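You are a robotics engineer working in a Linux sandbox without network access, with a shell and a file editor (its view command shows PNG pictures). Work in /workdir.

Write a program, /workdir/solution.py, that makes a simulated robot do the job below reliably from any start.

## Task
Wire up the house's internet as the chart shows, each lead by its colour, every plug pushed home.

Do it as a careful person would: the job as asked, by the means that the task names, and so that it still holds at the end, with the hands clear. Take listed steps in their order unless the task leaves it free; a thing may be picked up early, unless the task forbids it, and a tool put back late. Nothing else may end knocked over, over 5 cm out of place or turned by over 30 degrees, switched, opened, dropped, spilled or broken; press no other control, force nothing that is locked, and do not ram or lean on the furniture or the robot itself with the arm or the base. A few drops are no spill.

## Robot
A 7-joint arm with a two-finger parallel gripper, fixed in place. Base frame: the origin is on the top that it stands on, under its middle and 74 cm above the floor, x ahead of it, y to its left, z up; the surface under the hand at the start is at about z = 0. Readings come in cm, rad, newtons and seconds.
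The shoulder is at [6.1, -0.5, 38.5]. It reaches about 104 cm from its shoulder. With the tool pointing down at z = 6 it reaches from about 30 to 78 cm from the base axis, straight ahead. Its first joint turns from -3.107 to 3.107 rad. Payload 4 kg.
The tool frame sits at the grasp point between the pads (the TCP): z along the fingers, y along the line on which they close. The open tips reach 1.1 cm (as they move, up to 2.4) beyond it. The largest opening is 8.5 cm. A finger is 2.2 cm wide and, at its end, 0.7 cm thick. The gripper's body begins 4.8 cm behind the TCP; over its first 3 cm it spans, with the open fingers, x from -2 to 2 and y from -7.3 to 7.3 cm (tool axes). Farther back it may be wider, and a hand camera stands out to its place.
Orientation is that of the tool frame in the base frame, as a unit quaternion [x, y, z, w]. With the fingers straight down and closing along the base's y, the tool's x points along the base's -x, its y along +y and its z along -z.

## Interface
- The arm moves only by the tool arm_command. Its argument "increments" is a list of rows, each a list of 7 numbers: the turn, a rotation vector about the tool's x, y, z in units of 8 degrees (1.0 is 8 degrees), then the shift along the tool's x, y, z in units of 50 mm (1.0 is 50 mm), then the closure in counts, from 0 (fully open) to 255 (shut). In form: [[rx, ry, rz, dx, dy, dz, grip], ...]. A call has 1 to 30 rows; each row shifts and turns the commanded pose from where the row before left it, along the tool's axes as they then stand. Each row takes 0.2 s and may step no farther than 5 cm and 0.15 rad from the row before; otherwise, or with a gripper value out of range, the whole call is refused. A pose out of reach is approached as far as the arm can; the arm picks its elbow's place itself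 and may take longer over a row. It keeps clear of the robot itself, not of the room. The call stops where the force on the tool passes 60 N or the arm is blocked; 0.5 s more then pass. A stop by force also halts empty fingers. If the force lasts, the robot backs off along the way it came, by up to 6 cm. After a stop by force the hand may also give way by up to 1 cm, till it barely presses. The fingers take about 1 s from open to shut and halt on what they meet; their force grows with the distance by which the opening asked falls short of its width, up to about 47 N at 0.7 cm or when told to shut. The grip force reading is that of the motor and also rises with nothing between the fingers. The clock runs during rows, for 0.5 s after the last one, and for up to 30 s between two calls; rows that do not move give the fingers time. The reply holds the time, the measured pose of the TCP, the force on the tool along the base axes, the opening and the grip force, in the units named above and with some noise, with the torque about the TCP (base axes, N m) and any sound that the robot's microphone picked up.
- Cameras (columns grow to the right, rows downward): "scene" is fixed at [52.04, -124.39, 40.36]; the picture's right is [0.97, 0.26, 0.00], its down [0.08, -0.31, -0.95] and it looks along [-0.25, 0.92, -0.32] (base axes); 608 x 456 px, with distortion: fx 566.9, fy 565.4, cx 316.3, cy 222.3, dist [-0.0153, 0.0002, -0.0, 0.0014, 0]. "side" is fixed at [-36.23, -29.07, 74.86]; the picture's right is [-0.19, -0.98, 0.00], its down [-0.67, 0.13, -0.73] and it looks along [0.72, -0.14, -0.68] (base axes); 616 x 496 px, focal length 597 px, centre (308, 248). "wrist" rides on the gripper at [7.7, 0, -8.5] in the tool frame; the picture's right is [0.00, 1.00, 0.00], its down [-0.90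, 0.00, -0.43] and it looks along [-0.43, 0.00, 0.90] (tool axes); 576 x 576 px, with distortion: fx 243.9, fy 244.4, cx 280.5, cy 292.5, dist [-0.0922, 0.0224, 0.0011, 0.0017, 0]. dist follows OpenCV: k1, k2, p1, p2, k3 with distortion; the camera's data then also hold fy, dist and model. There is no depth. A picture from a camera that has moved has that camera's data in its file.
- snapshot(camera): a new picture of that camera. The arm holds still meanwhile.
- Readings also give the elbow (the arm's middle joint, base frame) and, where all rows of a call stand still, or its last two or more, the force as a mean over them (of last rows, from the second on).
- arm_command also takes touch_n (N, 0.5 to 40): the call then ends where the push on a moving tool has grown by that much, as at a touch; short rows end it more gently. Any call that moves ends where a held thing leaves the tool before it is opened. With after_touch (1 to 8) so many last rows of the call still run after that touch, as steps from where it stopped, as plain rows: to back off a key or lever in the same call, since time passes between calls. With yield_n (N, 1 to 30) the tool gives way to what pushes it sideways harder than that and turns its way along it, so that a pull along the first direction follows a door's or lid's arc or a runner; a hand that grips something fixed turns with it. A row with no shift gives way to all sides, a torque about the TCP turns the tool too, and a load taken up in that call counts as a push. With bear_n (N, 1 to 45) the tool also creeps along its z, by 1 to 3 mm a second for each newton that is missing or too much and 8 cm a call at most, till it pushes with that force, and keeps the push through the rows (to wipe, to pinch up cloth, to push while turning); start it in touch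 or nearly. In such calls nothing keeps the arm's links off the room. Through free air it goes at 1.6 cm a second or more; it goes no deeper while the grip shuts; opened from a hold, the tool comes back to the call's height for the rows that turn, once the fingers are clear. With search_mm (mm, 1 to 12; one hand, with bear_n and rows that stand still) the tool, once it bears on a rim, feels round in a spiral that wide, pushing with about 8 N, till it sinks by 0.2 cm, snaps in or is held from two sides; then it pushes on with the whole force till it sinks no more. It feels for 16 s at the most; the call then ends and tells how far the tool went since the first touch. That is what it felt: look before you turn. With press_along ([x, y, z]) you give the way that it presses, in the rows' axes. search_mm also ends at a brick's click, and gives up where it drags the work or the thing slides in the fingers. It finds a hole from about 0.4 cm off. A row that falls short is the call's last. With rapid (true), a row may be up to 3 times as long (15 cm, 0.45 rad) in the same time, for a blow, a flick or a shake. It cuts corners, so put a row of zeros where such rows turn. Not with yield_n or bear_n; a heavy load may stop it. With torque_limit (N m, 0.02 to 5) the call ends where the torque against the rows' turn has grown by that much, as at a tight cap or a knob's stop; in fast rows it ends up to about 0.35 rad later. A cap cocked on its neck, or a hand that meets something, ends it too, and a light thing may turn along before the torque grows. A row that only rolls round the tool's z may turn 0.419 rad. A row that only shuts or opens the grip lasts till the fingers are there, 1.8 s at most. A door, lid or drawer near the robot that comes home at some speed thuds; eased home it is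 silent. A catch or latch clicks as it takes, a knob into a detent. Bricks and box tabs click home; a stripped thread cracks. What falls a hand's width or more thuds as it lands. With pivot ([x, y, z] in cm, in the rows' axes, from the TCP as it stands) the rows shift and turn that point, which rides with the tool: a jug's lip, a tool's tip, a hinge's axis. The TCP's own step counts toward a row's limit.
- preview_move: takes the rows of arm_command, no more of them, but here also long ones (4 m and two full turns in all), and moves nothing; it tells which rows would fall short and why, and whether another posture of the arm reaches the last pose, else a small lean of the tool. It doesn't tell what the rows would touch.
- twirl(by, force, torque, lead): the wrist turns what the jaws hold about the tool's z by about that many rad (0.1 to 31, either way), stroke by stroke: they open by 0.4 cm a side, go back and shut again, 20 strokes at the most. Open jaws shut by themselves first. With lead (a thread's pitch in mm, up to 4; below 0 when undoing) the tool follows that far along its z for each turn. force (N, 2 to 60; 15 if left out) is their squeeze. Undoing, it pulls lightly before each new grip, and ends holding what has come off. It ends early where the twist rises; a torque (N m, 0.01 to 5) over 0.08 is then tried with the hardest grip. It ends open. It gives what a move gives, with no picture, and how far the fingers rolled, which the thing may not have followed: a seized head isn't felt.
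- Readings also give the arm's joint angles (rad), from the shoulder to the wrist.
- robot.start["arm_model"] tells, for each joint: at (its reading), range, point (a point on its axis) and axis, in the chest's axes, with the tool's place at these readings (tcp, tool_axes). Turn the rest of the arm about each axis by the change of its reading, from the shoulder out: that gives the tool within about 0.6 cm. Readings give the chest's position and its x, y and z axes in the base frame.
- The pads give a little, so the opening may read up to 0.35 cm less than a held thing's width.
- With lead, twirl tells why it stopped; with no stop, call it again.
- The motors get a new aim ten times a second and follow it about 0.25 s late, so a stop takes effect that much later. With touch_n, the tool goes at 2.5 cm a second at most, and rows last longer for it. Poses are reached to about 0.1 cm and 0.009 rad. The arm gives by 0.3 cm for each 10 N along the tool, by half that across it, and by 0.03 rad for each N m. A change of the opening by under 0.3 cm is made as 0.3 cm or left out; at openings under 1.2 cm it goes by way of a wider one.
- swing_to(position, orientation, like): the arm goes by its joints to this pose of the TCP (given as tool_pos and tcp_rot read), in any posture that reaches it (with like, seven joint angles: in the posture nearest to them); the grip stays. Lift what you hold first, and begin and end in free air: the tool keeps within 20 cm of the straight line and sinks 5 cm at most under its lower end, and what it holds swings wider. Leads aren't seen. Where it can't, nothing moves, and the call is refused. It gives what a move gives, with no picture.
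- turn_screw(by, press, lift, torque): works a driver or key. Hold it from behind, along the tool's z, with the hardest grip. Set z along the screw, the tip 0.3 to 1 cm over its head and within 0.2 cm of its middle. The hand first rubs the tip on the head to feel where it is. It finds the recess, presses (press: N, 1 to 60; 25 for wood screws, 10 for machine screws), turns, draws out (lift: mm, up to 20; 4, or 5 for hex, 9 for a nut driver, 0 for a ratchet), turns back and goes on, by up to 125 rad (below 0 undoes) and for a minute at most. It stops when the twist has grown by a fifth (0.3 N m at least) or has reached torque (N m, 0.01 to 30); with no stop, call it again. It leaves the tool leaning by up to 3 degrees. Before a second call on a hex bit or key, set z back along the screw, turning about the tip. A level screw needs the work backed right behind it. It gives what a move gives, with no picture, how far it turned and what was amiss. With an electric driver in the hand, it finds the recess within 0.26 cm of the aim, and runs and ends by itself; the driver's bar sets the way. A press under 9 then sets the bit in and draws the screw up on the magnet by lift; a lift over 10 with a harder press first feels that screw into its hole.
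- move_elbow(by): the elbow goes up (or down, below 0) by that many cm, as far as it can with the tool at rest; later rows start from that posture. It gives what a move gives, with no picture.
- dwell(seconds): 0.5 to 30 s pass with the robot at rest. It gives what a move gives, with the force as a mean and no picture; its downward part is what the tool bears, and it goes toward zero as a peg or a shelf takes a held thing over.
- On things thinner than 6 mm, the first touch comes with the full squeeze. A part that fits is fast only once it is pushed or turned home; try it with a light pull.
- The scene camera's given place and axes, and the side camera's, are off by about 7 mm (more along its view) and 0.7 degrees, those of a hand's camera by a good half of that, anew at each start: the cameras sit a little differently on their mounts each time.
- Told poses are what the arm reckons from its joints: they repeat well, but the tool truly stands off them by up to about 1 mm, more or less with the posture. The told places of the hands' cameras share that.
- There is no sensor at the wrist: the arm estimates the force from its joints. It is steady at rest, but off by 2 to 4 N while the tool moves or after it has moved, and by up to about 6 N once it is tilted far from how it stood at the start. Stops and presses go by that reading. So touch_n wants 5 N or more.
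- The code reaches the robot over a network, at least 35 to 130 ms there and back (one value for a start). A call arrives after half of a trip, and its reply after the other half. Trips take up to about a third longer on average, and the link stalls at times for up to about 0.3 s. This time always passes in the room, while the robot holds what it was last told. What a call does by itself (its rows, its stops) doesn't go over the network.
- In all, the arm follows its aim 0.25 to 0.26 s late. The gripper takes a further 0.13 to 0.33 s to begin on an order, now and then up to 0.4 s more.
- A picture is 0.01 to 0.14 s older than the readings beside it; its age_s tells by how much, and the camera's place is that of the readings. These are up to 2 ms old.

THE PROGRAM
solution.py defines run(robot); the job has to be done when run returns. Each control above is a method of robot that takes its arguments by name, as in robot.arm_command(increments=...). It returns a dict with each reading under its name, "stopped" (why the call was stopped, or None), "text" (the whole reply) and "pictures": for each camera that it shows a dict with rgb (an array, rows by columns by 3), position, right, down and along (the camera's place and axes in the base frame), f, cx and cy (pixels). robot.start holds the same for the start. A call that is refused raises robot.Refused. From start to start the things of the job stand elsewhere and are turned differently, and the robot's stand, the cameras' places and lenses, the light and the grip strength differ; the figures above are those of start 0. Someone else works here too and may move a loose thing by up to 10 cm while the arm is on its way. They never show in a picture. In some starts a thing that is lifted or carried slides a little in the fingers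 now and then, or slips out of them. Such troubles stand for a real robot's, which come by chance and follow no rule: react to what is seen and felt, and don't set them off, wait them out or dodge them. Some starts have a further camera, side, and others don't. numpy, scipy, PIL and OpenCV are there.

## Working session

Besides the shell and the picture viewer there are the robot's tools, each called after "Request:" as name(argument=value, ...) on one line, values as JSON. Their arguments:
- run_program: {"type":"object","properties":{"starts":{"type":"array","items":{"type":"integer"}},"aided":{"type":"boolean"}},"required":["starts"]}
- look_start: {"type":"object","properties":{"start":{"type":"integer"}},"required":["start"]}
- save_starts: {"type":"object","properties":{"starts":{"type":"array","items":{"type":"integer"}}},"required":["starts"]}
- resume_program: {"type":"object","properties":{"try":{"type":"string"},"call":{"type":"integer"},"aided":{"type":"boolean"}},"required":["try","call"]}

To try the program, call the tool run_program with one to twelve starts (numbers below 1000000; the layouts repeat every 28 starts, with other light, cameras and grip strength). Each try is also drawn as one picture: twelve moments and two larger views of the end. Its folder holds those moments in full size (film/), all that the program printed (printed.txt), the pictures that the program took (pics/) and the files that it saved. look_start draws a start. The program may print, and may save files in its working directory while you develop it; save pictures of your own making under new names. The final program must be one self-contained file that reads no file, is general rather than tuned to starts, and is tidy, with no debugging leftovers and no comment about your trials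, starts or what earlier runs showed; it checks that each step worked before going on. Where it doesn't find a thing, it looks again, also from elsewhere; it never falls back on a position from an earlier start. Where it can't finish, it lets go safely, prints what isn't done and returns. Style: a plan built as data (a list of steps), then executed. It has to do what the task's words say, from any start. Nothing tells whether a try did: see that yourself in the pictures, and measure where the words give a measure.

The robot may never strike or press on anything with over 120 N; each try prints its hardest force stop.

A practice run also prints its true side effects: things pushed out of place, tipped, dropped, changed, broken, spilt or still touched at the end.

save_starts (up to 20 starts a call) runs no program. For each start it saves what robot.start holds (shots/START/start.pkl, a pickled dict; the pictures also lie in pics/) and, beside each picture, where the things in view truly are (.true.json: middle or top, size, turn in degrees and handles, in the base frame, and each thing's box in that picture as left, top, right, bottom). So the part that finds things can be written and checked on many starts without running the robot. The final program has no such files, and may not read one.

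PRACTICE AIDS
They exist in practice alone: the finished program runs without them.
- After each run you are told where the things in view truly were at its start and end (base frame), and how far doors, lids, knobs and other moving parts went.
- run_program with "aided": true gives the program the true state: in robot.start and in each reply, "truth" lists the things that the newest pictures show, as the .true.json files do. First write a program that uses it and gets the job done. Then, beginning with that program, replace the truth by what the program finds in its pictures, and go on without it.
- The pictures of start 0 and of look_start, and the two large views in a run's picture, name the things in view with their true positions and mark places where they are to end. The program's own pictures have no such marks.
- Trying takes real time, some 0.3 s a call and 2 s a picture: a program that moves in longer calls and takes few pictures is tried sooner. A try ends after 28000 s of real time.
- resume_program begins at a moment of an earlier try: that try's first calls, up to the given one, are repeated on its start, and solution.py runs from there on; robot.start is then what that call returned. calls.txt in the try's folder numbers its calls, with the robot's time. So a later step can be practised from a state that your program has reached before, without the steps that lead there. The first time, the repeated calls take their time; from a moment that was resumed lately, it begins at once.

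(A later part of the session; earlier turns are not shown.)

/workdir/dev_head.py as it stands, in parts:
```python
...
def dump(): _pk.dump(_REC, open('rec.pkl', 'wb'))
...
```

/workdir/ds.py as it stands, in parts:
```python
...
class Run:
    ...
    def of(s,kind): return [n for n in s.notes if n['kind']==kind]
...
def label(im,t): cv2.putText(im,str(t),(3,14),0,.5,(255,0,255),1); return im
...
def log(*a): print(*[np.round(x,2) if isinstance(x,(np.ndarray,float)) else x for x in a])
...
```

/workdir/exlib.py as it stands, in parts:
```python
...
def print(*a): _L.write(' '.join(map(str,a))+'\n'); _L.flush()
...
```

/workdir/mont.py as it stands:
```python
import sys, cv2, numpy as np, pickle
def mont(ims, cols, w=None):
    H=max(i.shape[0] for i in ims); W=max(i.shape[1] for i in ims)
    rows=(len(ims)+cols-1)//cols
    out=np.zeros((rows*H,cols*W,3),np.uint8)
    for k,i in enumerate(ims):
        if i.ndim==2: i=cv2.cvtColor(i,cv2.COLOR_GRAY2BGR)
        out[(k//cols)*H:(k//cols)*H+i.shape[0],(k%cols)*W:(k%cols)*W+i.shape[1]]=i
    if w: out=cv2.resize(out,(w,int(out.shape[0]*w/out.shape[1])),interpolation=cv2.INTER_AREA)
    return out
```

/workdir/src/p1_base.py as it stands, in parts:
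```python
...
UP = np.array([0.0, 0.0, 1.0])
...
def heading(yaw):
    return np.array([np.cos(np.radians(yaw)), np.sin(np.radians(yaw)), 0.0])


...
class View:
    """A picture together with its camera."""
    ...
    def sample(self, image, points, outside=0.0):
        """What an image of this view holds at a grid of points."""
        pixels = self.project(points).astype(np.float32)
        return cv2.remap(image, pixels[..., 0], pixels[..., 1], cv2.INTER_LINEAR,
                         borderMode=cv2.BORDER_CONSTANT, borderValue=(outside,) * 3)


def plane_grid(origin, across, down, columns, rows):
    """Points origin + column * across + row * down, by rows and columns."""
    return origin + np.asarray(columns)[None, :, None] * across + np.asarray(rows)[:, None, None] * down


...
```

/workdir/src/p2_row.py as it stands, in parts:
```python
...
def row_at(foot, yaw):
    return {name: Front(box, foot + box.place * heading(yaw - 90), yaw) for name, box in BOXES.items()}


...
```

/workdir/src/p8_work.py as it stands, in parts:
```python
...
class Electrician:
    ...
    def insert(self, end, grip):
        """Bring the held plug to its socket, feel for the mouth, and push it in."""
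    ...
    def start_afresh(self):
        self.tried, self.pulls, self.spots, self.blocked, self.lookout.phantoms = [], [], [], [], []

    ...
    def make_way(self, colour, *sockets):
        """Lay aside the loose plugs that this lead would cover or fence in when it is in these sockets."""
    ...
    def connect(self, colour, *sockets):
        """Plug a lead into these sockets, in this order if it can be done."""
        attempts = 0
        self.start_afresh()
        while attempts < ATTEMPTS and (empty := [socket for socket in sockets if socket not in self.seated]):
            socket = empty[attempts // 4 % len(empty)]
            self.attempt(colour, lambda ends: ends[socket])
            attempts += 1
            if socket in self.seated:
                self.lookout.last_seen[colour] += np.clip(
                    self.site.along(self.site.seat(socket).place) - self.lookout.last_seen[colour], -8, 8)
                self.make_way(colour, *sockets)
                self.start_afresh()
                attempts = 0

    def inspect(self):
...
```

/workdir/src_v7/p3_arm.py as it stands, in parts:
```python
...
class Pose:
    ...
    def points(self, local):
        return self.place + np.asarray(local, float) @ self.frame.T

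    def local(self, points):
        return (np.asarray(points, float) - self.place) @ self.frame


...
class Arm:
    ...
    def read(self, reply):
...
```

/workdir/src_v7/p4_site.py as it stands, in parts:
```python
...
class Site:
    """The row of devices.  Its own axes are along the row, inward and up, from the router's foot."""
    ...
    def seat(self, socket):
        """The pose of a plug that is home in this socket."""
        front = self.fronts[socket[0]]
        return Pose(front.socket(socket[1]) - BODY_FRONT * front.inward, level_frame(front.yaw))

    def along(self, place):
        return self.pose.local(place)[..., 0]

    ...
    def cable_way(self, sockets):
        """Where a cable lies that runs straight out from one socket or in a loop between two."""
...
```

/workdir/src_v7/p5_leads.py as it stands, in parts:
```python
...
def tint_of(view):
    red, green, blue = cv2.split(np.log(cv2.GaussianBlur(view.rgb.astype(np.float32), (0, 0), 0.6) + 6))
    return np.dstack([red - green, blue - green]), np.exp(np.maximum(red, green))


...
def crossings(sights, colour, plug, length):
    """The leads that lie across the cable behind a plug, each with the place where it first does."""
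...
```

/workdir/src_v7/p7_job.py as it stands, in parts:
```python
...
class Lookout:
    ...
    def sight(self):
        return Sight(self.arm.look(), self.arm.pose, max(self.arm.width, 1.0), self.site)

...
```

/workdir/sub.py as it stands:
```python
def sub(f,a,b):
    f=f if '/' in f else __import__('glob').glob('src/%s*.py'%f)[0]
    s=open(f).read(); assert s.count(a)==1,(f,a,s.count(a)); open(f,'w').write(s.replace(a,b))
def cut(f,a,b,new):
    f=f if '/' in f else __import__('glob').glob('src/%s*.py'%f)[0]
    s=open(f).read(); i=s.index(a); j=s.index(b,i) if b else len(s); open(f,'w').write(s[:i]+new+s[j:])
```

View /workdir/runs/043_start1009/film.png

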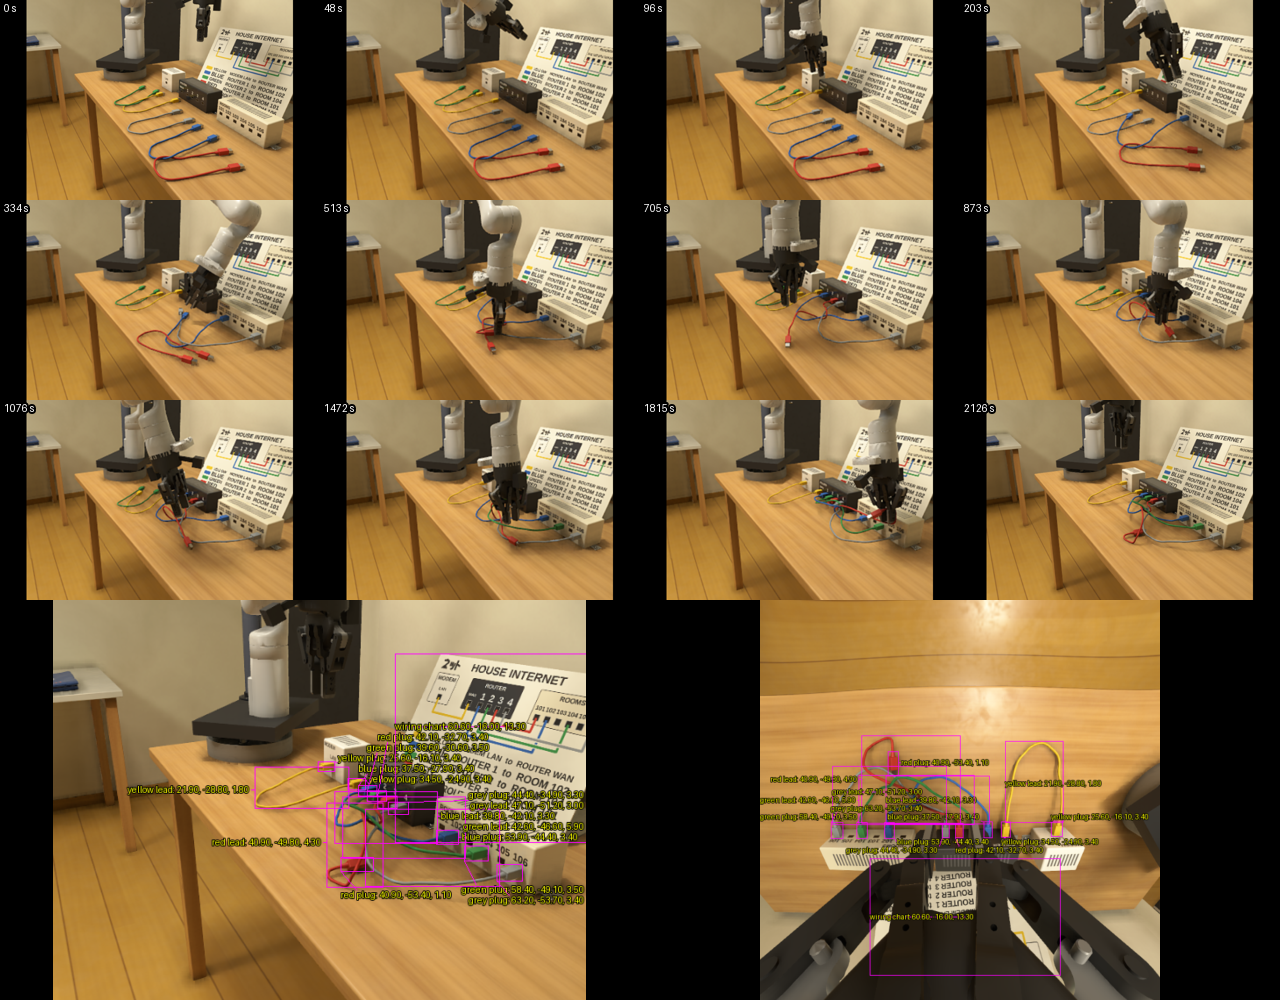

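```bash
cd /workdir && cat > ftops.py <<'EOF'
# usage: ftops.py run WANx WANy yaw first last cols cell : stitched top views of a run without log
from ds import *
def load(d):
    out=[]
    for f in sorted(glob.glob('runs/%s/pics/*_wrist.png'%d),key=lambda f:int(os.path.basename(f).split('_')[0]))[1:]:
        out.append((f,json.load(open(f[:-3]+'json'))))
    return out
def site_of(x,y,yaw):
    inward=heading(yaw+90); foot=np.array([x,y,0.])+1.22*inward+7*heading(yaw)
    return Site(row_at(foot,yaw+90))
def view(f,j):
    p=dict(j); p['rgb']=cv2.imread(f)[:,:,::-1].copy(); return View(p)
def top(site,items,z=0.6,cell=0.2,lo=-36,hi=52):
    al,inw=np.arange(lo,hi,cell),np.arange(7,-40,-cell)
    g=site.pose.points(plane_grid(z*UP,heading(0),heading(90),al,inw)); best=np.full(g.shape[:2],1e9); out=np.zeros(g.shape,np.uint8)
    for it in items:
        v=view(*it); d=np.linalg.norm(g-v.place,axis=2); ok=v.sample(np.ones(v.rgb.shape[:2],np.float32),g)>.99
        m=ok&(d<best); out[m]=v.sample(v.rgb,g)[m]; best[m]=d[m]
    out=np.clip(out*(200/np.percentile(out,85)),0,255).astype(np.uint8)
    return np.ascontiguousarray(out[:,:,::-1])
def groups(P):
    G=[];cur=[]
    for it in P:
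        if it[1]['position'][2]>27.5: cur.append(it)
        elif cur: G.append(cur); cur=[]
    return G+[cur]*bool(cur)
if __name__=='__main__':
    a=sys.argv; P=load(a[1]); site=site_of(*map(float,a[2:5])); G=groups(P); print(len(G),'groups')
    ks=eval(a[5]); lo,hi=eval(a[8]) if len(a)>8 else (-36,52)
    cv2.imwrite('tmp/a.png',mont([label(top(site,G[k][::-1],cell=float(a[7]),lo=lo,hi=hi),'#%d pic %s'%(k,os.path.basename(G[k][0][0])[:4])) for k in ks if k<len(G)],int(a[6])))
EOF
python ftops.py 043_start1003 23.8 -28.4 -45 "range(1,21)" 4 0.22 "(-26,48)" && cp tmp/a.png tmp/a1003.png; python ftops.py 043_start1006 30.9 -28.5 -45 "range(1,10)" 3 0.18 "(-26,48)" && cp tmp/a.png tmp/a1006.png;  python ftops.py 043_start1009 34.5 -24.9 -45 "range(1,25)" 4 0.2 "(-20,44)" && cp tmp/a.png tmp/a1009.png
```

```text
25 groups
38 groups
39 groups
```

View /workdir/tmp/a1003.png

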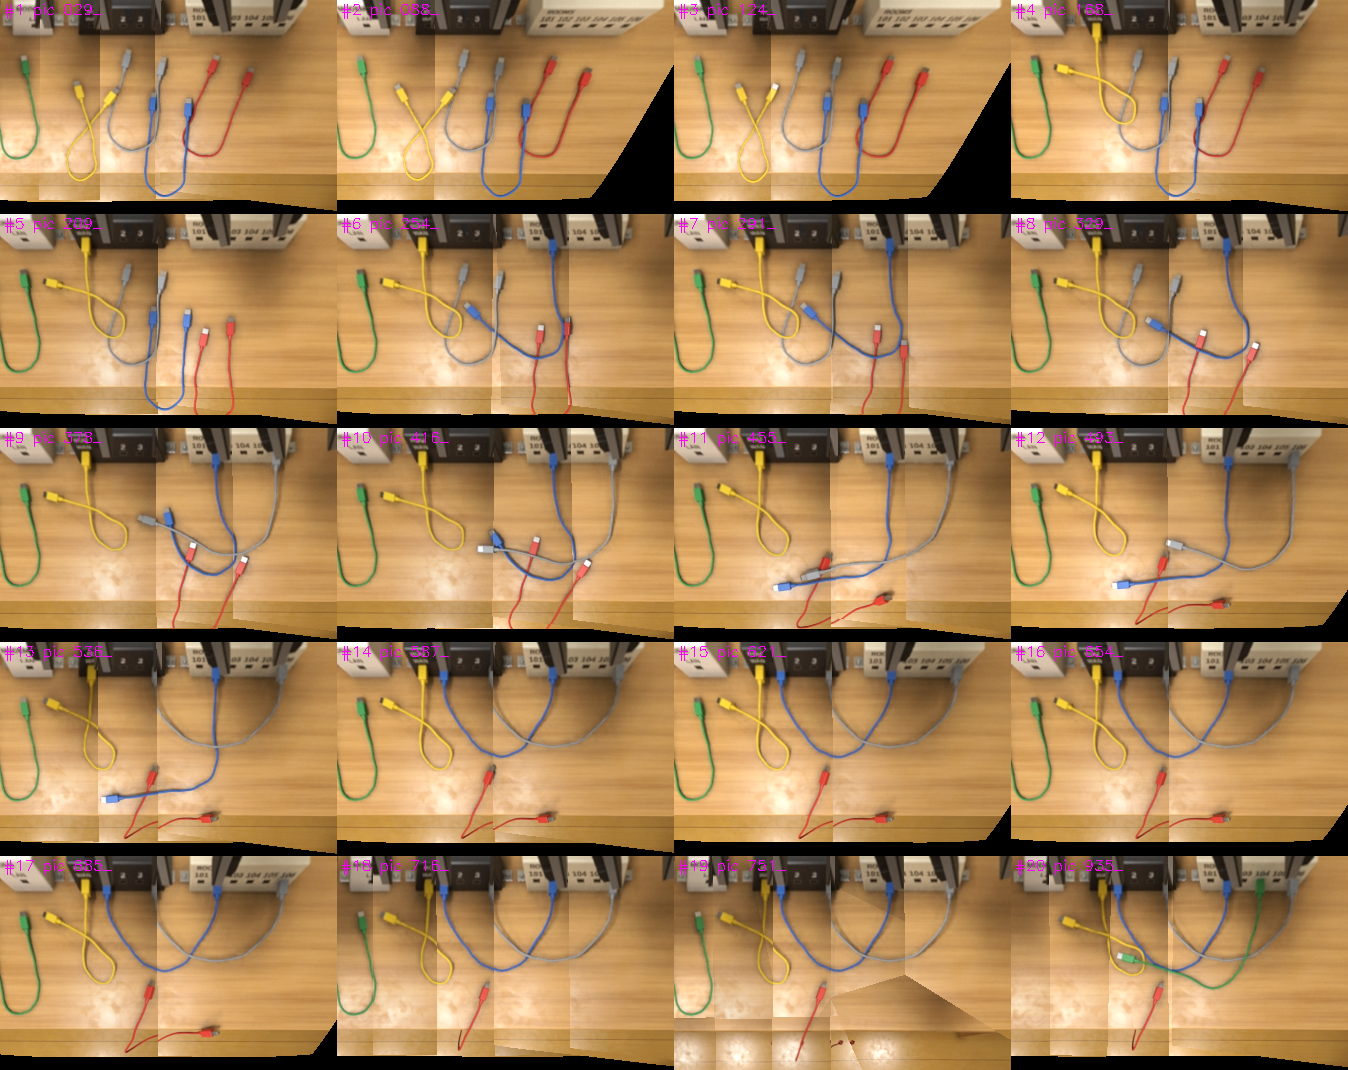

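View /workdir/tmp/a1006.png

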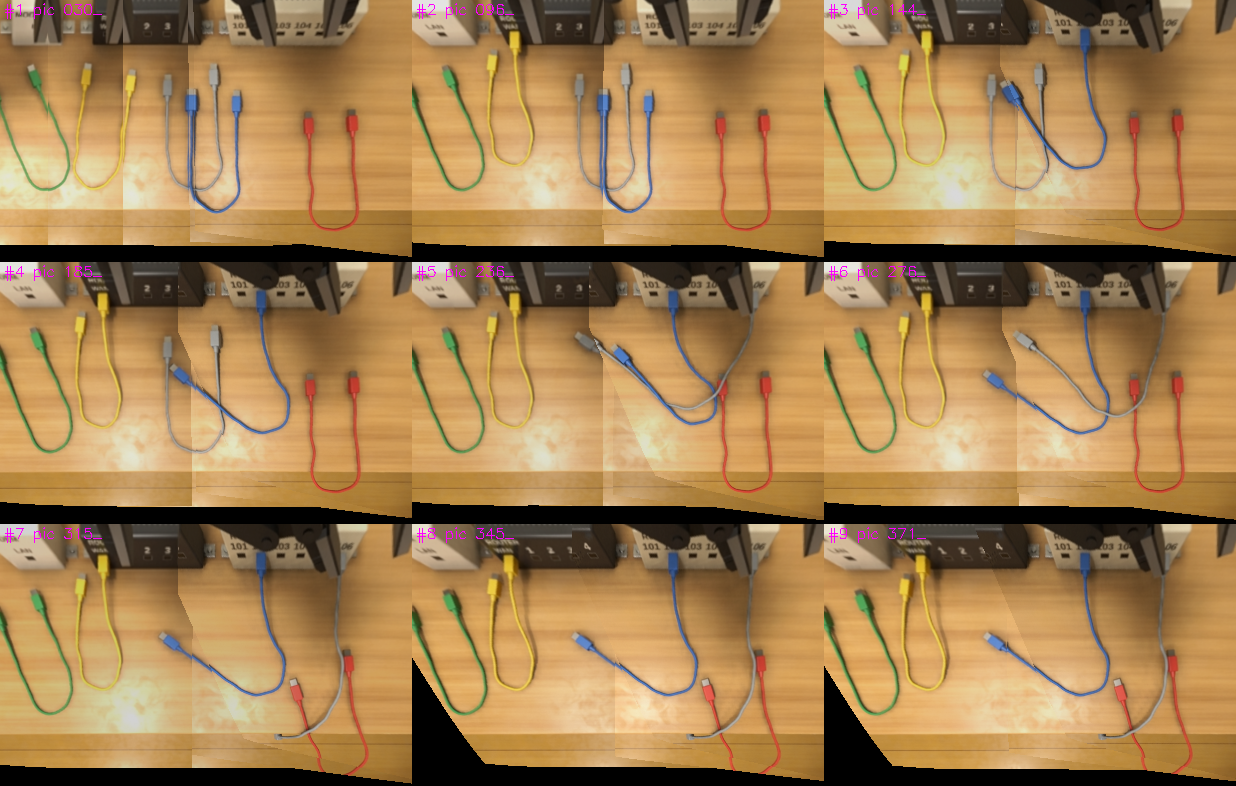

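View /workdir/tmp/a1009.png

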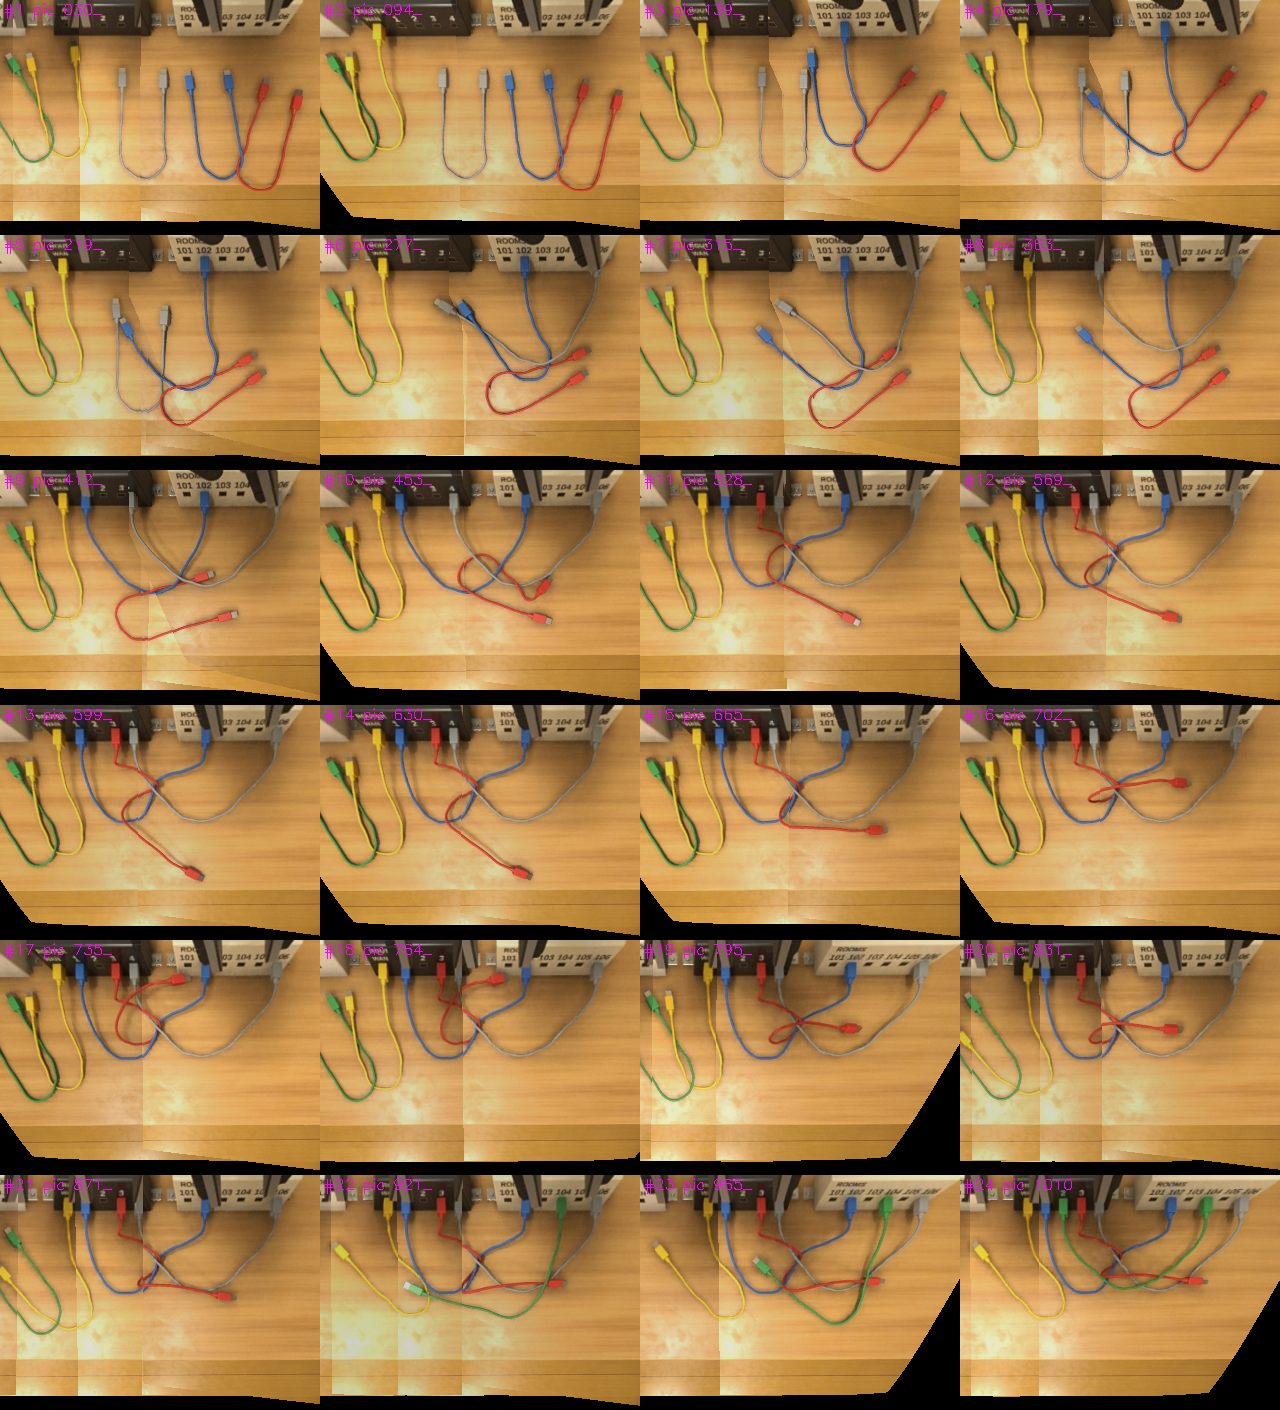

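```bash
cd /workdir && cat > tmp/e3.py <<'EOF'
import sys; sys.path.insert(0,'.')
from sub import *
sub('p8', '''            if socket in self.seated:
                self.lookout.last_seen[colour] += np.clip(
                    self.site.along(self.site.seat(socket).place) - self.lookout.last_seen[colour], -8, 8)
                self.make_way(colour, *sockets)
                self.start_afresh()
                attempts = 0
''','''            if socket in self.seated:
                attempts = 0
                self.start_afresh()
                self.lookout.last_seen[colour] += np.clip(
                    self.site.along(self.site.seat(socket).place) - self.lookout.last_seen[colour], -8, 8)
''')
EOF
python tmp/e3.py; cp -r src src_v8; ls runs | cut -c1-3 | uniq -c | tr '\n' ' '; echo; sed -n 1,30p runs/042_start645/log.txt | cut -c1-150; df -h . | tail -1
cat > t_edge.py <<'EOF'
from ds import *
# the table's front edge in the site's axes, for each layout
seen={}
for d in sorted(glob.glob('runs/04[012]_*')+glob.glob('runs/03[01]_*')+glob.glob('runs/02[28]_*'))[::-1]:
    k=int(d.split('start')[1])%28
    if k in seen: continue
    r=Run(d); i0=r.of('site')[0]['snap']; es=[]
    for i in range(i0,i0+5):
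        v=r.view(i); u=r.site.along(v.place); inw=np.arange(-40,-22,.1)
        g=r.site.pose.points(plane_grid(0,heading(0),heading(90),np.arange(u-10,u+10,.5),inw))
        t=np.median(v.sample(tint_of(v)[0][...,1].astype(np.float32),g,np.nan),axis=1)
        s=np.nan_to_num(ndimage.gaussian_filter1d(t,4,order=1)); es.append(round(inw[s.argmax()],1))
    seen[k]=es; print(k,round(r.site.yaw),es)
EOF
python t_edge.py
```

```text
      1 003       1 004       1 005       1 006       1 007       1 008       1 009       2 010       6 011       1 012       2 013      12 014       1 015       4 016       1 017       1 018       1 019       1 020       1 021      12 022       1 023       1 024       1 025       1 026       1 027      12 028      12 029      12 030      12 031       1 032       1 033       1 034       1 035       1 036       1 037       1 038       1 039      12 040      12 041      12 042      12 043 
  chart 0.66 grey-4/106 blue-1/102 gree-2/104 red-3/101 yell-LAN/WAN
  chart 0.65 grey-4/106 blue-1/102 gree-2/104 red-3/101 yell-LAN/WAN
  ends 2 [[-14.0, -7.0], [-5.0, -4.0]] 
yellow t 56 snap 17 call 44 
  ends 2 [[-14.0, -7.0], [-5.0, -4.0]] 
  for WAN
  plug [-5.3, -4.0, 0.7] [5.0, -0.0, -1.0] q 0.91 ok
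  grip 0 body in cost 0.0 way 0.0  
    [73 arm_] heard: snap
  ends 2 [[25.0, -10.0], [17.0, -10.0]] 
blue t 105 snap 24 call 85 
  ends 2 [[25.0, -10.0], [17.0, -10.0]] 
  for 102
  plug [25.3, -9.7, 0.8] [9.0, 4.0, -2.0] q 0.9 ok
  grip 0 body in cost 0.0 way 0.0  
    [116 arm_] heard: snap
  ends 2 [[12.0, -9.0], [4.0, -9.0]] 
blue t 161 snap 33 call 134 ASIDE
  ends 2 [[14.0, -5.0]] 
  for 1
  plug [13.9, -5.3, 0.7] [2.0, 1.0, -2.0] q 0.88 ok
  grip 35 body SHIFT cost 1.62 way 0.0  
  spot [8.0, -15.0] 0 c 0.76
red t 204 snap 41 call 170 ASIDE
  ends 2 [[33.0, -9.0], [39.0, -14.0]] 
  for 3
  plug [33.1, -8.7, 0.8] [-40.0, 2.0, -3.0] q 0.92 ok
  grip 2 body SHIFT cost 1.91 way 0.0  
  spot [25.6, -21.0] -25 c 2.16
    [189 arm_] stopped in row 5: the held thing left the tool
/dev/vda        252G   11G   71G  14% /
25 45 [np.float64(-30.5), np.float64(-30.5), np.float64(-30.5), np.float64(-30.6), np.float64(-30.6)]
19 45 [np.float64(-30.8), np.float64(-30.8), np.float64(-30.7), np.float64(-30.7), np.float64(-30.7)]
7 45 [np.float64(-30.6), np.float64(-30.7), np.float64(-30.6), np.float64(-30.6), np.float64(-30.6)]
6 45 [np.float64(-30.5), np.float64(-30.6), np.float64(-30.6), np.float64(-30.7), np.float64(-30.8)]
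5 45 [np.float64(-30.6), np.float64(-30.5), np.float64(-30.6), np.float64(-30.6), np.float64(-30.7)]
4 90 [np.float64(-30.6), np.float64(-30.6), np.float64(-30.6), np.float64(-30.6), np.float64(-30.7)]
3 45 [np.float64(-30.8), np.float64(-30.8), np.float64(-30.7), np.float64(-30.6), np.float64(-30.6)]
2 45 [np.float64(-30.6), np.float64(-30.6), np.float64(-30.6), np.float64(-30.7), np.float64(-30.7)]
1 45 [np.float64(-30.6), np.float64(-30.7), np.float64(-30.6), np.float64(-30.7), np.float64(-30.7)]
0 45 [np.float64(-30.6), np.float64(-30.7), np.float64(-30.6), np.float64(-30.6), np.float64(-30.6)]
9 90 [np.float64(-30.6), np.float64(-30.6), np.float64(-30.5), np.float64(-30.6), np.float64(-30.6)]
14 45 [np.float64(-30.7), np.float64(-30.7), np.float64(-30.7), np.float64(-30.7), np.float64(-30.7)]
12 90 [np.float64(-30.6), np.float64(-30.7), np.float64(-30.6), np.float64(-30.6), np.float64(-30.6)]
11 90 [np.float64(-30.7), np.float64(-30.7), np.float64(-30.6), np.float64(-30.7), np.float64(-30.7)]
23 45 [np.float64(-30.6), np.float64(-30.7), np.float64(-30.6), np.float64(-30.7), np.float64(-30.7)]
15 135 [np.float64(-30.5), np.float64(-30.6), np.float64(-30.5), np.float64(-30.6), np.float64(-30.6)]
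13 90 [np.float64(-30.6), np.float64(-30.7), np.float64(-30.6), np.float64(-30.7), np.float64(-30.7)]
10 45 [np.float64(-30.7), np.float64(-30.8), np.float64(-30.6), np.float64(-30.7), np.float64(-30.7)]
8 45 [np.float64(-30.6), np.float64(-30.7), np.float64(-30.6), np.float64(-30.6), np.float64(-30.6)]
26 45 [np.float64(-30.6), np.float64(-30.7), np.float64(-30.6), np.float64(-30.6), np.float64(-30.7)]
24 45 [np.float64(-30.7), np.float64(-30.8), np.float64(-30.7), np.float64(-30.7), np.float64(-30.6)]
22 45 [np.float64(-30.7), np.float64(-30.8), np.float64(-30.7), np.float64(-30.7), np.float64(-30.7)]
18 45 [np.float64(-30.7), np.float64(-30.7), np.float64(-30.6), np.float64(-30.6), np.float64(-30.6)]
17 45 [np.float64(-30.6), np.float64(-30.7), np.float64(-30.6), np.float64(-30.7), np.float64(-30.8)]
27 45 [np.float64(-30.6), np.float64(-30.7), np.float64(-30.6), np.float64(-30.6), np.float64(-30.6)]
16 45 [np.float64(-30.5), np.float64(-30.6), np.float64(-30.5), np.float64(-30.6), np.float64(-30.6)]
21 90 [np.float64(-30.6), np.float64(-30.6), np.float64(-30.6), np.float64(-30.6), np.float64(-30.6)]
20 90 [np.float64(-30.7), np.float64(-30.7), np.float64(-30.6), np.float64(-30.6), np.float64(-30.7)]
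```

```bash
cd /workdir && cat > t_under.py <<'EOF'
from ds import *
import re
CH={'grey':[('router','4'),('rooms','106')],'blue':[('router','1'),('rooms','102')],'green':[('router','2'),('rooms','104')],'red':[('router','3'),('rooms','101')],'yellow':[('modem','LAN'),('router','WAN')]}
def atts(r):
    t=open(r.d+'/log.txt').read(); ms=list(re.finditer(r'^(\w+) t \d+ snap (\d+).*',t,re.M)); seated={}
    for k,m in enumerate(ms):
        body=t[m.start():ms[k+1].start() if k+1<len(ms) else len(t)]
        f=re.search(r'\n  for (\w+)',body)
        yield k,m.group(1),int(m.group(2)),(int(ms[k+1].group(2)) if k+1<len(ms) else 9999),f and f.group(1),dict(seated),body
        if f and ('heard: snap' in body or 'secure' in body) and 'not stayed' not in body: seated[f.group(1)]=m.group(1)
def overviews_before(r,i):
    hi=lambda j: j<len(r.snaps) and r.snaps[j]['pic']['position'][2]>27.5
    while hi(i): i+=1
    idx=[]
    while i>0 and hi(i-1): i-=1; idx.append(i)
    return idx
if __name__=='__main__':
  out=[];tot=0
  for d in sorted(glob.glob('runs/04[012]_*')+glob.glob('runs/03[01]_*')+glob.glob('runs/028_*')):
    r=Run(d); ex=r.of('examine')
    for k,c,i0,i1,sock,seated,body in atts(r):
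        e=[n for n in ex if i0<n['snap']<=i1 and n['colour']==c]
        if not e: continue
        tot+=1
        plug=Pose(e[0]['place'],e[0]['frame'])
        for o,ss in CH.items():
            if o!=c and all(s[1] in seated for s in ss):
                way=r.site.cable_way(ss); p=r.site.pose.local(plug.place)[:2]
                depth=cv2.pointPolygonTest(way,p.tolist(),True)
                if depth>-2: out.append((d,k,c,sock,o,round(depth,1),i0,e[0]['snap'],e[0]['n'],plug.place,plug.frame))
  pickle.dump(out,open('tmp/under.pkl','wb')); print(tot,len(out))
  import collections; print(collections.Counter((o[2],o[3],o[4]) for o in out))
EOF
python t_under.py
```

```text
1260 243
Counter({('blue', '1', 'grey'): 60, ('red', '101', 'grey'): 53, ('red', '3', 'blue'): 26, ('green', '2', 'red'): 21, ('yellow', 'LAN', 'red'): 17, ('red', '3', 'grey'): 16, ('yellow', 'LAN', 'blue'): 14, ('green', '2', 'blue'): 13, ('yellow', 'LAN', 'green'): 10, ('grey', '106', 'yellow'): 5, ('red', '101', 'blue'): 3, ('grey', '4', 'blue'): 1, ('grey', '106', 'green'): 1, ('yellow', 'LAN', 'grey'): 1, ('green', '104', 'blue'): 1, ('green', '104', 'red'): 1})
```

```bash
cd /workdir && cat > t_under2.py <<'EOF'
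from t_under import *
C=pickle.load(open('tmp/under.pkl','rb')); part=int(sys.argv[1]); res=[]; R={}
keys=sorted({c[0] for c in C})[part::2]
for d in keys:
    r=Run(d); r.sight(r.of('site')[0]['snap']); done={}
    for c in C:
        if c[0]!=d: continue
        _,k,col,sock,o,depth,i0,i1,n,pl,fr=c; plug=Pose(pl,fr)
        if k not in done:
            close=[r.sight(i) for i in range(i1-3,i1)]; ov=[r.sight(i) for i in overviews_before(r,i0)]
            done[k]=(crossings(close,col,plug,16.0),crossings(ov,col,plug,16.0) if ov else {})
        a,b=[round(float(np.linalg.norm(x[o]-pl)),1) if o in x else None for x in done[k]]
        res.append(c+(a,b))
pickle.dump(res,open('tmp/under%d.pkl'%part,'wb'))
EOF
(OMP_NUM_THREADS=1 python t_under2.py 0 & OMP_NUM_THREADS=1 python t_under2.py 1; wait); python - <<'EOF'
import pickle
R=pickle.load(open('/workdir/tmp/under0.pkl','rb'))+pickle.load(open('/workdir/tmp/under1.pkl','rb'))
for c in sorted(R,key=lambda c:(c[2],c[4],c[0],c[1])):
    if c[-1] is not None or c[-2] is not None: print(c[0][5:],c[1],c[2],c[3],c[4],'depth',c[5],'close',c[-2],'ov',c[-1])
EOF
```

```text
028_start34 10 blue 1 grey depth -0.5 close 9.0 ov 8.6
028_start35 10 blue 1 grey depth 0.2 close None ov 4.2
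028_start39 11 blue 1 grey depth -0.8 close 12.8 ov 12.2
031_start619 10 blue 1 grey depth 1.0 close None ov 3.0
030_start576 7 red 3 blue depth 2.2 close 4.8 ov 4.8
031_start610 8 red 3 blue depth 6.3 close 7.8 ov 7.8
040_start648 12 red 3 blue depth 3.7 close 4.6 ov 4.5
042_start757 10 red 3 blue depth -0.1 close 5.7 ov 5.9
028_start30 7 red 3 grey depth 2.4 close 3.2 ov 3.3
028_start49 7 red 101 grey depth 0.2 close 9.7 ov 9.5
030_start561 7 red 3 grey depth 1.4 close 2.8 ov 2.5
030_start569 11 red 101 grey depth 0.3 close 9.0 ov 8.7
040_start645 9 red 3 grey depth 1.8 close 4.6 ov 4.4
041_start645 8 red 3 grey depth 1.7 close 4.0 ov 4.0
041_start645 9 red 3 grey depth 5.3 close 5.6 ov 5.4
041_start677 9 red 101 grey depth -0.6 close 2.6 ov 9.4
041_start684 9 red 101 grey depth 1.3 close 9.2 ov 9.0
041_start701 7 red 3 grey depth 1.7 close None ov 2.5
041_start729 7 red 3 grey depth 1.6 close 2.9 ov 2.9
042_start757 9 red 3 grey depth 1.7 close None ov 2.5
042_start757 10 red 3 grey depth 5.4 close 5.7 ov 6.0
042_start758 10 red 3 grey depth 3.1 close None ov 3.6
040_start648 18 yellow LAN green depth 5.5 close 7.3 ov 7.5
041_start681 22 yellow LAN green depth -1.0 close 8.0 ov 8.2
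041_start681 23 yellow LAN green depth -0.4 close 8.3 ov 8.2
041_start681 24 yellow LAN green depth -1.6 close 8.6 ov 8.5
041_start681 25 yellow LAN green depth -1.7 close None ov 8.4
041_start681 26 yellow LAN green depth -0.6 close 8.2 ov 8.3
041_start681 27 yellow LAN green depth -0.8 close 7.9 ov 7.8
```

```bash
cd /workdir && cat > t_under3.py <<'EOF'
from t_under import *
from tops import top
import tops
cases=eval(sys.argv[1]); ims=[]
for d,k in cases:
    r=Run(d); A=list(atts(r))
    for j in (k,k+1,k+2):
        _,c,i0,i1,sock,seated,body=A[j]
        im=top(r,overviews_before(r,i0),cell=0.2)[20:170,130:370].copy()
        ims.append(label(im,'%s #%d %s %s'%(d[9:],j,c,sock)))
    print(d,k,re.sub(r'\s+',' ',re.sub(r'\n  (ends|for|plug).*|\n.*(elbow|->).*','',A[k][6]))[22:230])
cv2.imwrite('tmp/a.png',mont(ims,6))
EOF
python t_under3.py "[('028_start34',10),('028_start35',10),('030_start576',7),('031_start610',8),('040_start648',12),('028_start30',7),('030_start561',7),('040_start645',9),('041_start645',8),('041_start701',7),('041_start729',7),('042_start757',9),('042_start758',10),('040_start648',18),('041_start684',9),('041_start681',22)]"
```

```text
028_start34 10 l 391 cover 2.88 grip 19 boot in cost 1.58 way 0.05 slide [ 3.4 -0.9] [418 arm_] heard: snap 
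028_start35 10 l 391 traced 42.5 [7.68, -4.29, 4.57] cover 0.38 grip 1 body in cost 0.51 way 0.01 slide [ 1.9 -0.5] [430 arm_] heard: snap 
030_start576 7  329 grip 3 body in cost 0.15 way 0.01 push 0.25 14 push 0.33 19 push 0.1 11 [380 arm_] heard: snap probe -0.16 0 
031_start610 8  361 grip 2 body in cost 0.32 way 0.0 [395 arm_] heard: snap 
040_start648 12 l 542 cover 0.34 grip 10 body in cost 0.72 way 0.02 slide [-3. -1.7] [572 arm_] heard: snap 
028_start30 7  314 cover 0.07 grip 10 body in cost 1.52 way 0.29 held TRUE d=[0.21, 0.01, 0.22] yaw+0 tilt97 push -0.15 12 push -0.1 12 [359 arm_] heard: snap probe 0 0.28 
030_start561 7  322 cover 0.36 grip [-16.4, 1.0] cable SHIFT cost 2.66 way 0.0 took 0.29 tug [-10.0, -10.0] to [8.0, -20.0] c 1.59 
040_start645 9  397 grip 3 body in cost 2.99 way 0.72 [428 arm_] heard: snap 
041_start645 8  370 grip [-13.4, 0.9] cable SHIFT cost 4.12 way 0.4 tug [-3.0, -10.0] to [15.0, -19.0] c 1.57 [387 arm_] stopped in row 5: touch TROUBLE the arm met resistance on its way [8.4, -18.9, 4.4] 
041_start701 7  334 cover 0.26 grip [-15.5, 0.6] cable SHIFT cost 2.62 way 0.0 took 0.32 tug [-10.0, -10.0] to [8.0, -20.0] c 1.48 
041_start729 7  339 cover 0.13 grip [-16.4, -0.1] cable SHIFT cost 2.66 way 0.0 took 0.31 tug [-10.0, -10.0] to [9.0, -20.0] c 1.66 
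042_start757 9  408 cover 0.3 grip 37 nose SHIFT cost 2.08 way 0.0 slide [1.4 1.4] spot [16.7, -19.5] -25 c 0.94 [430 arm_] stopped in row 4: touch 
042_start758 10  494 grip 8 body in cost 1.63 way 0.36 held TRUE d=[0.06, -0.04, 0.3] yaw+0 tilt102 push -0.18 13 push -0.09 12 push -0.21 13 push -0.16 13 push -0.16 14 [563 arm_] heard: snap probe 0 0.56 Traceback (most recent call last):
  File "/workdir/t_under3.py", line 8, in <module>
    _,c,i0,i1,sock,seated,body=A[j]
                               ~^^^
IndexError: list index out of range
```

View /workdir/tmp/a.png

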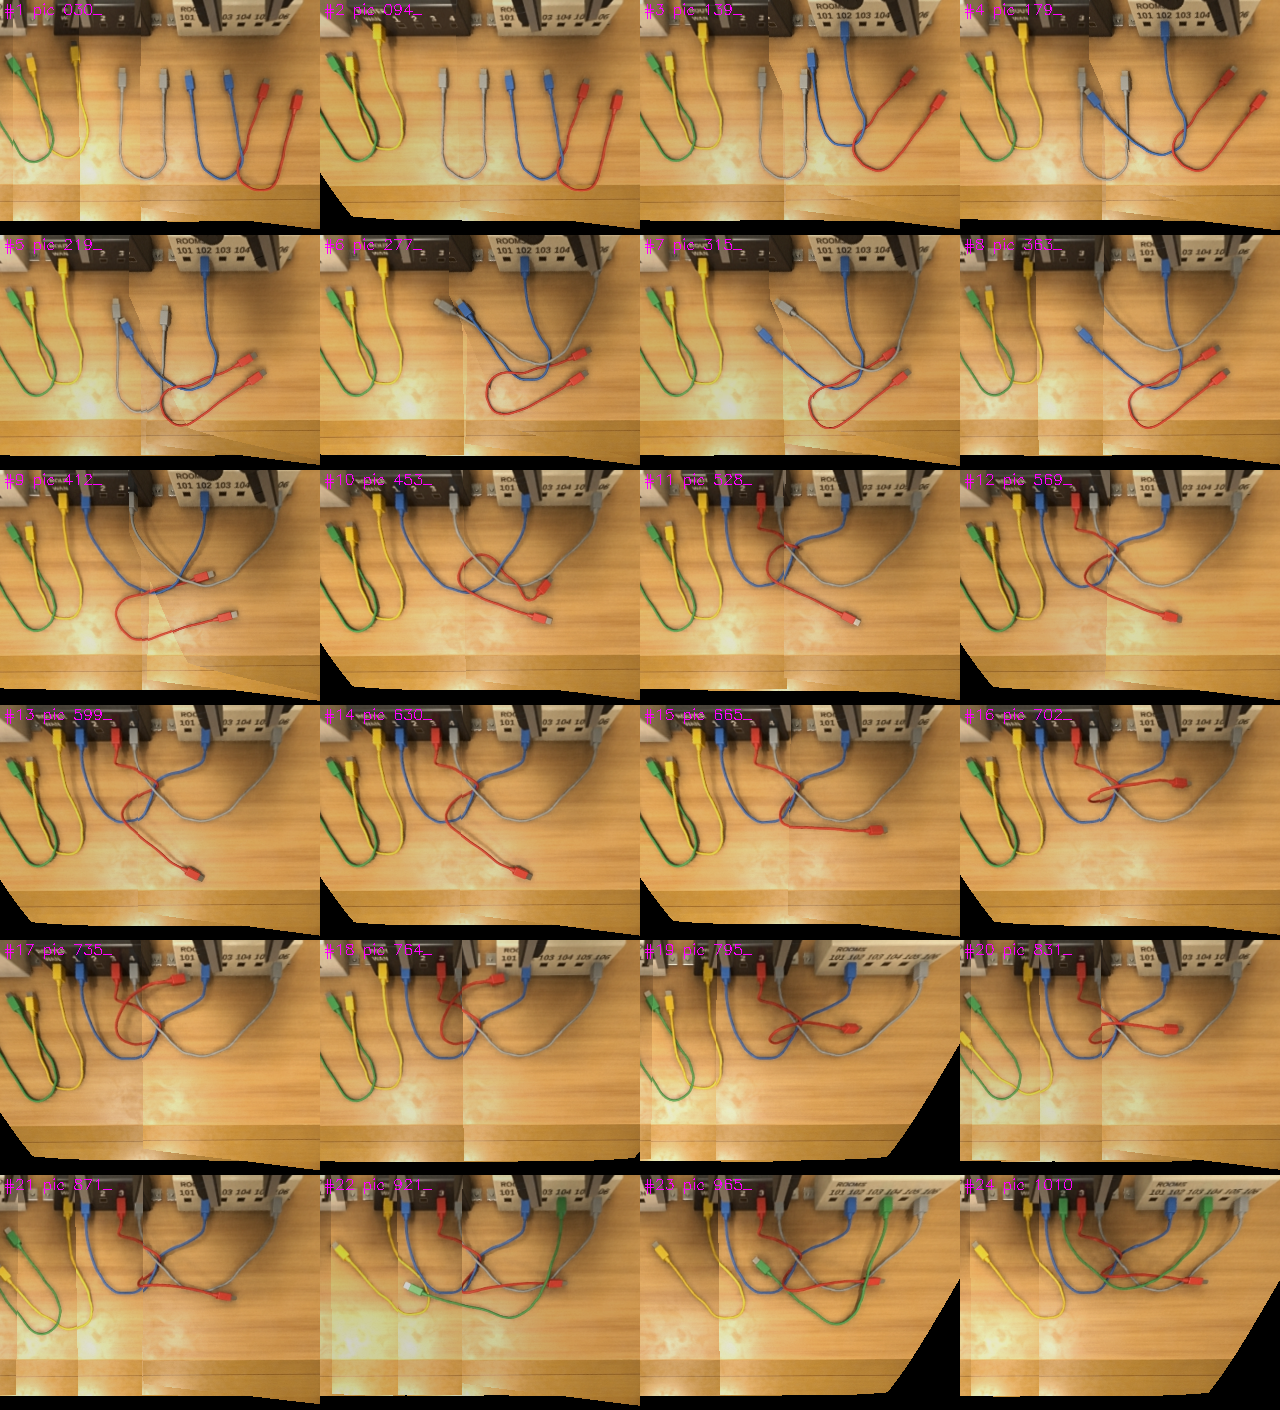

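```bash
cd /workdir && python t_under3.py "[('030_start576',7),('031_start610',8),('040_start648',12),('028_start30',7),('030_start561',7),('040_start645',9),('041_start645',8),('041_start701',7),('042_start757',9),('042_start758',10)]" >/dev/null && echo done
```

```text
done
```

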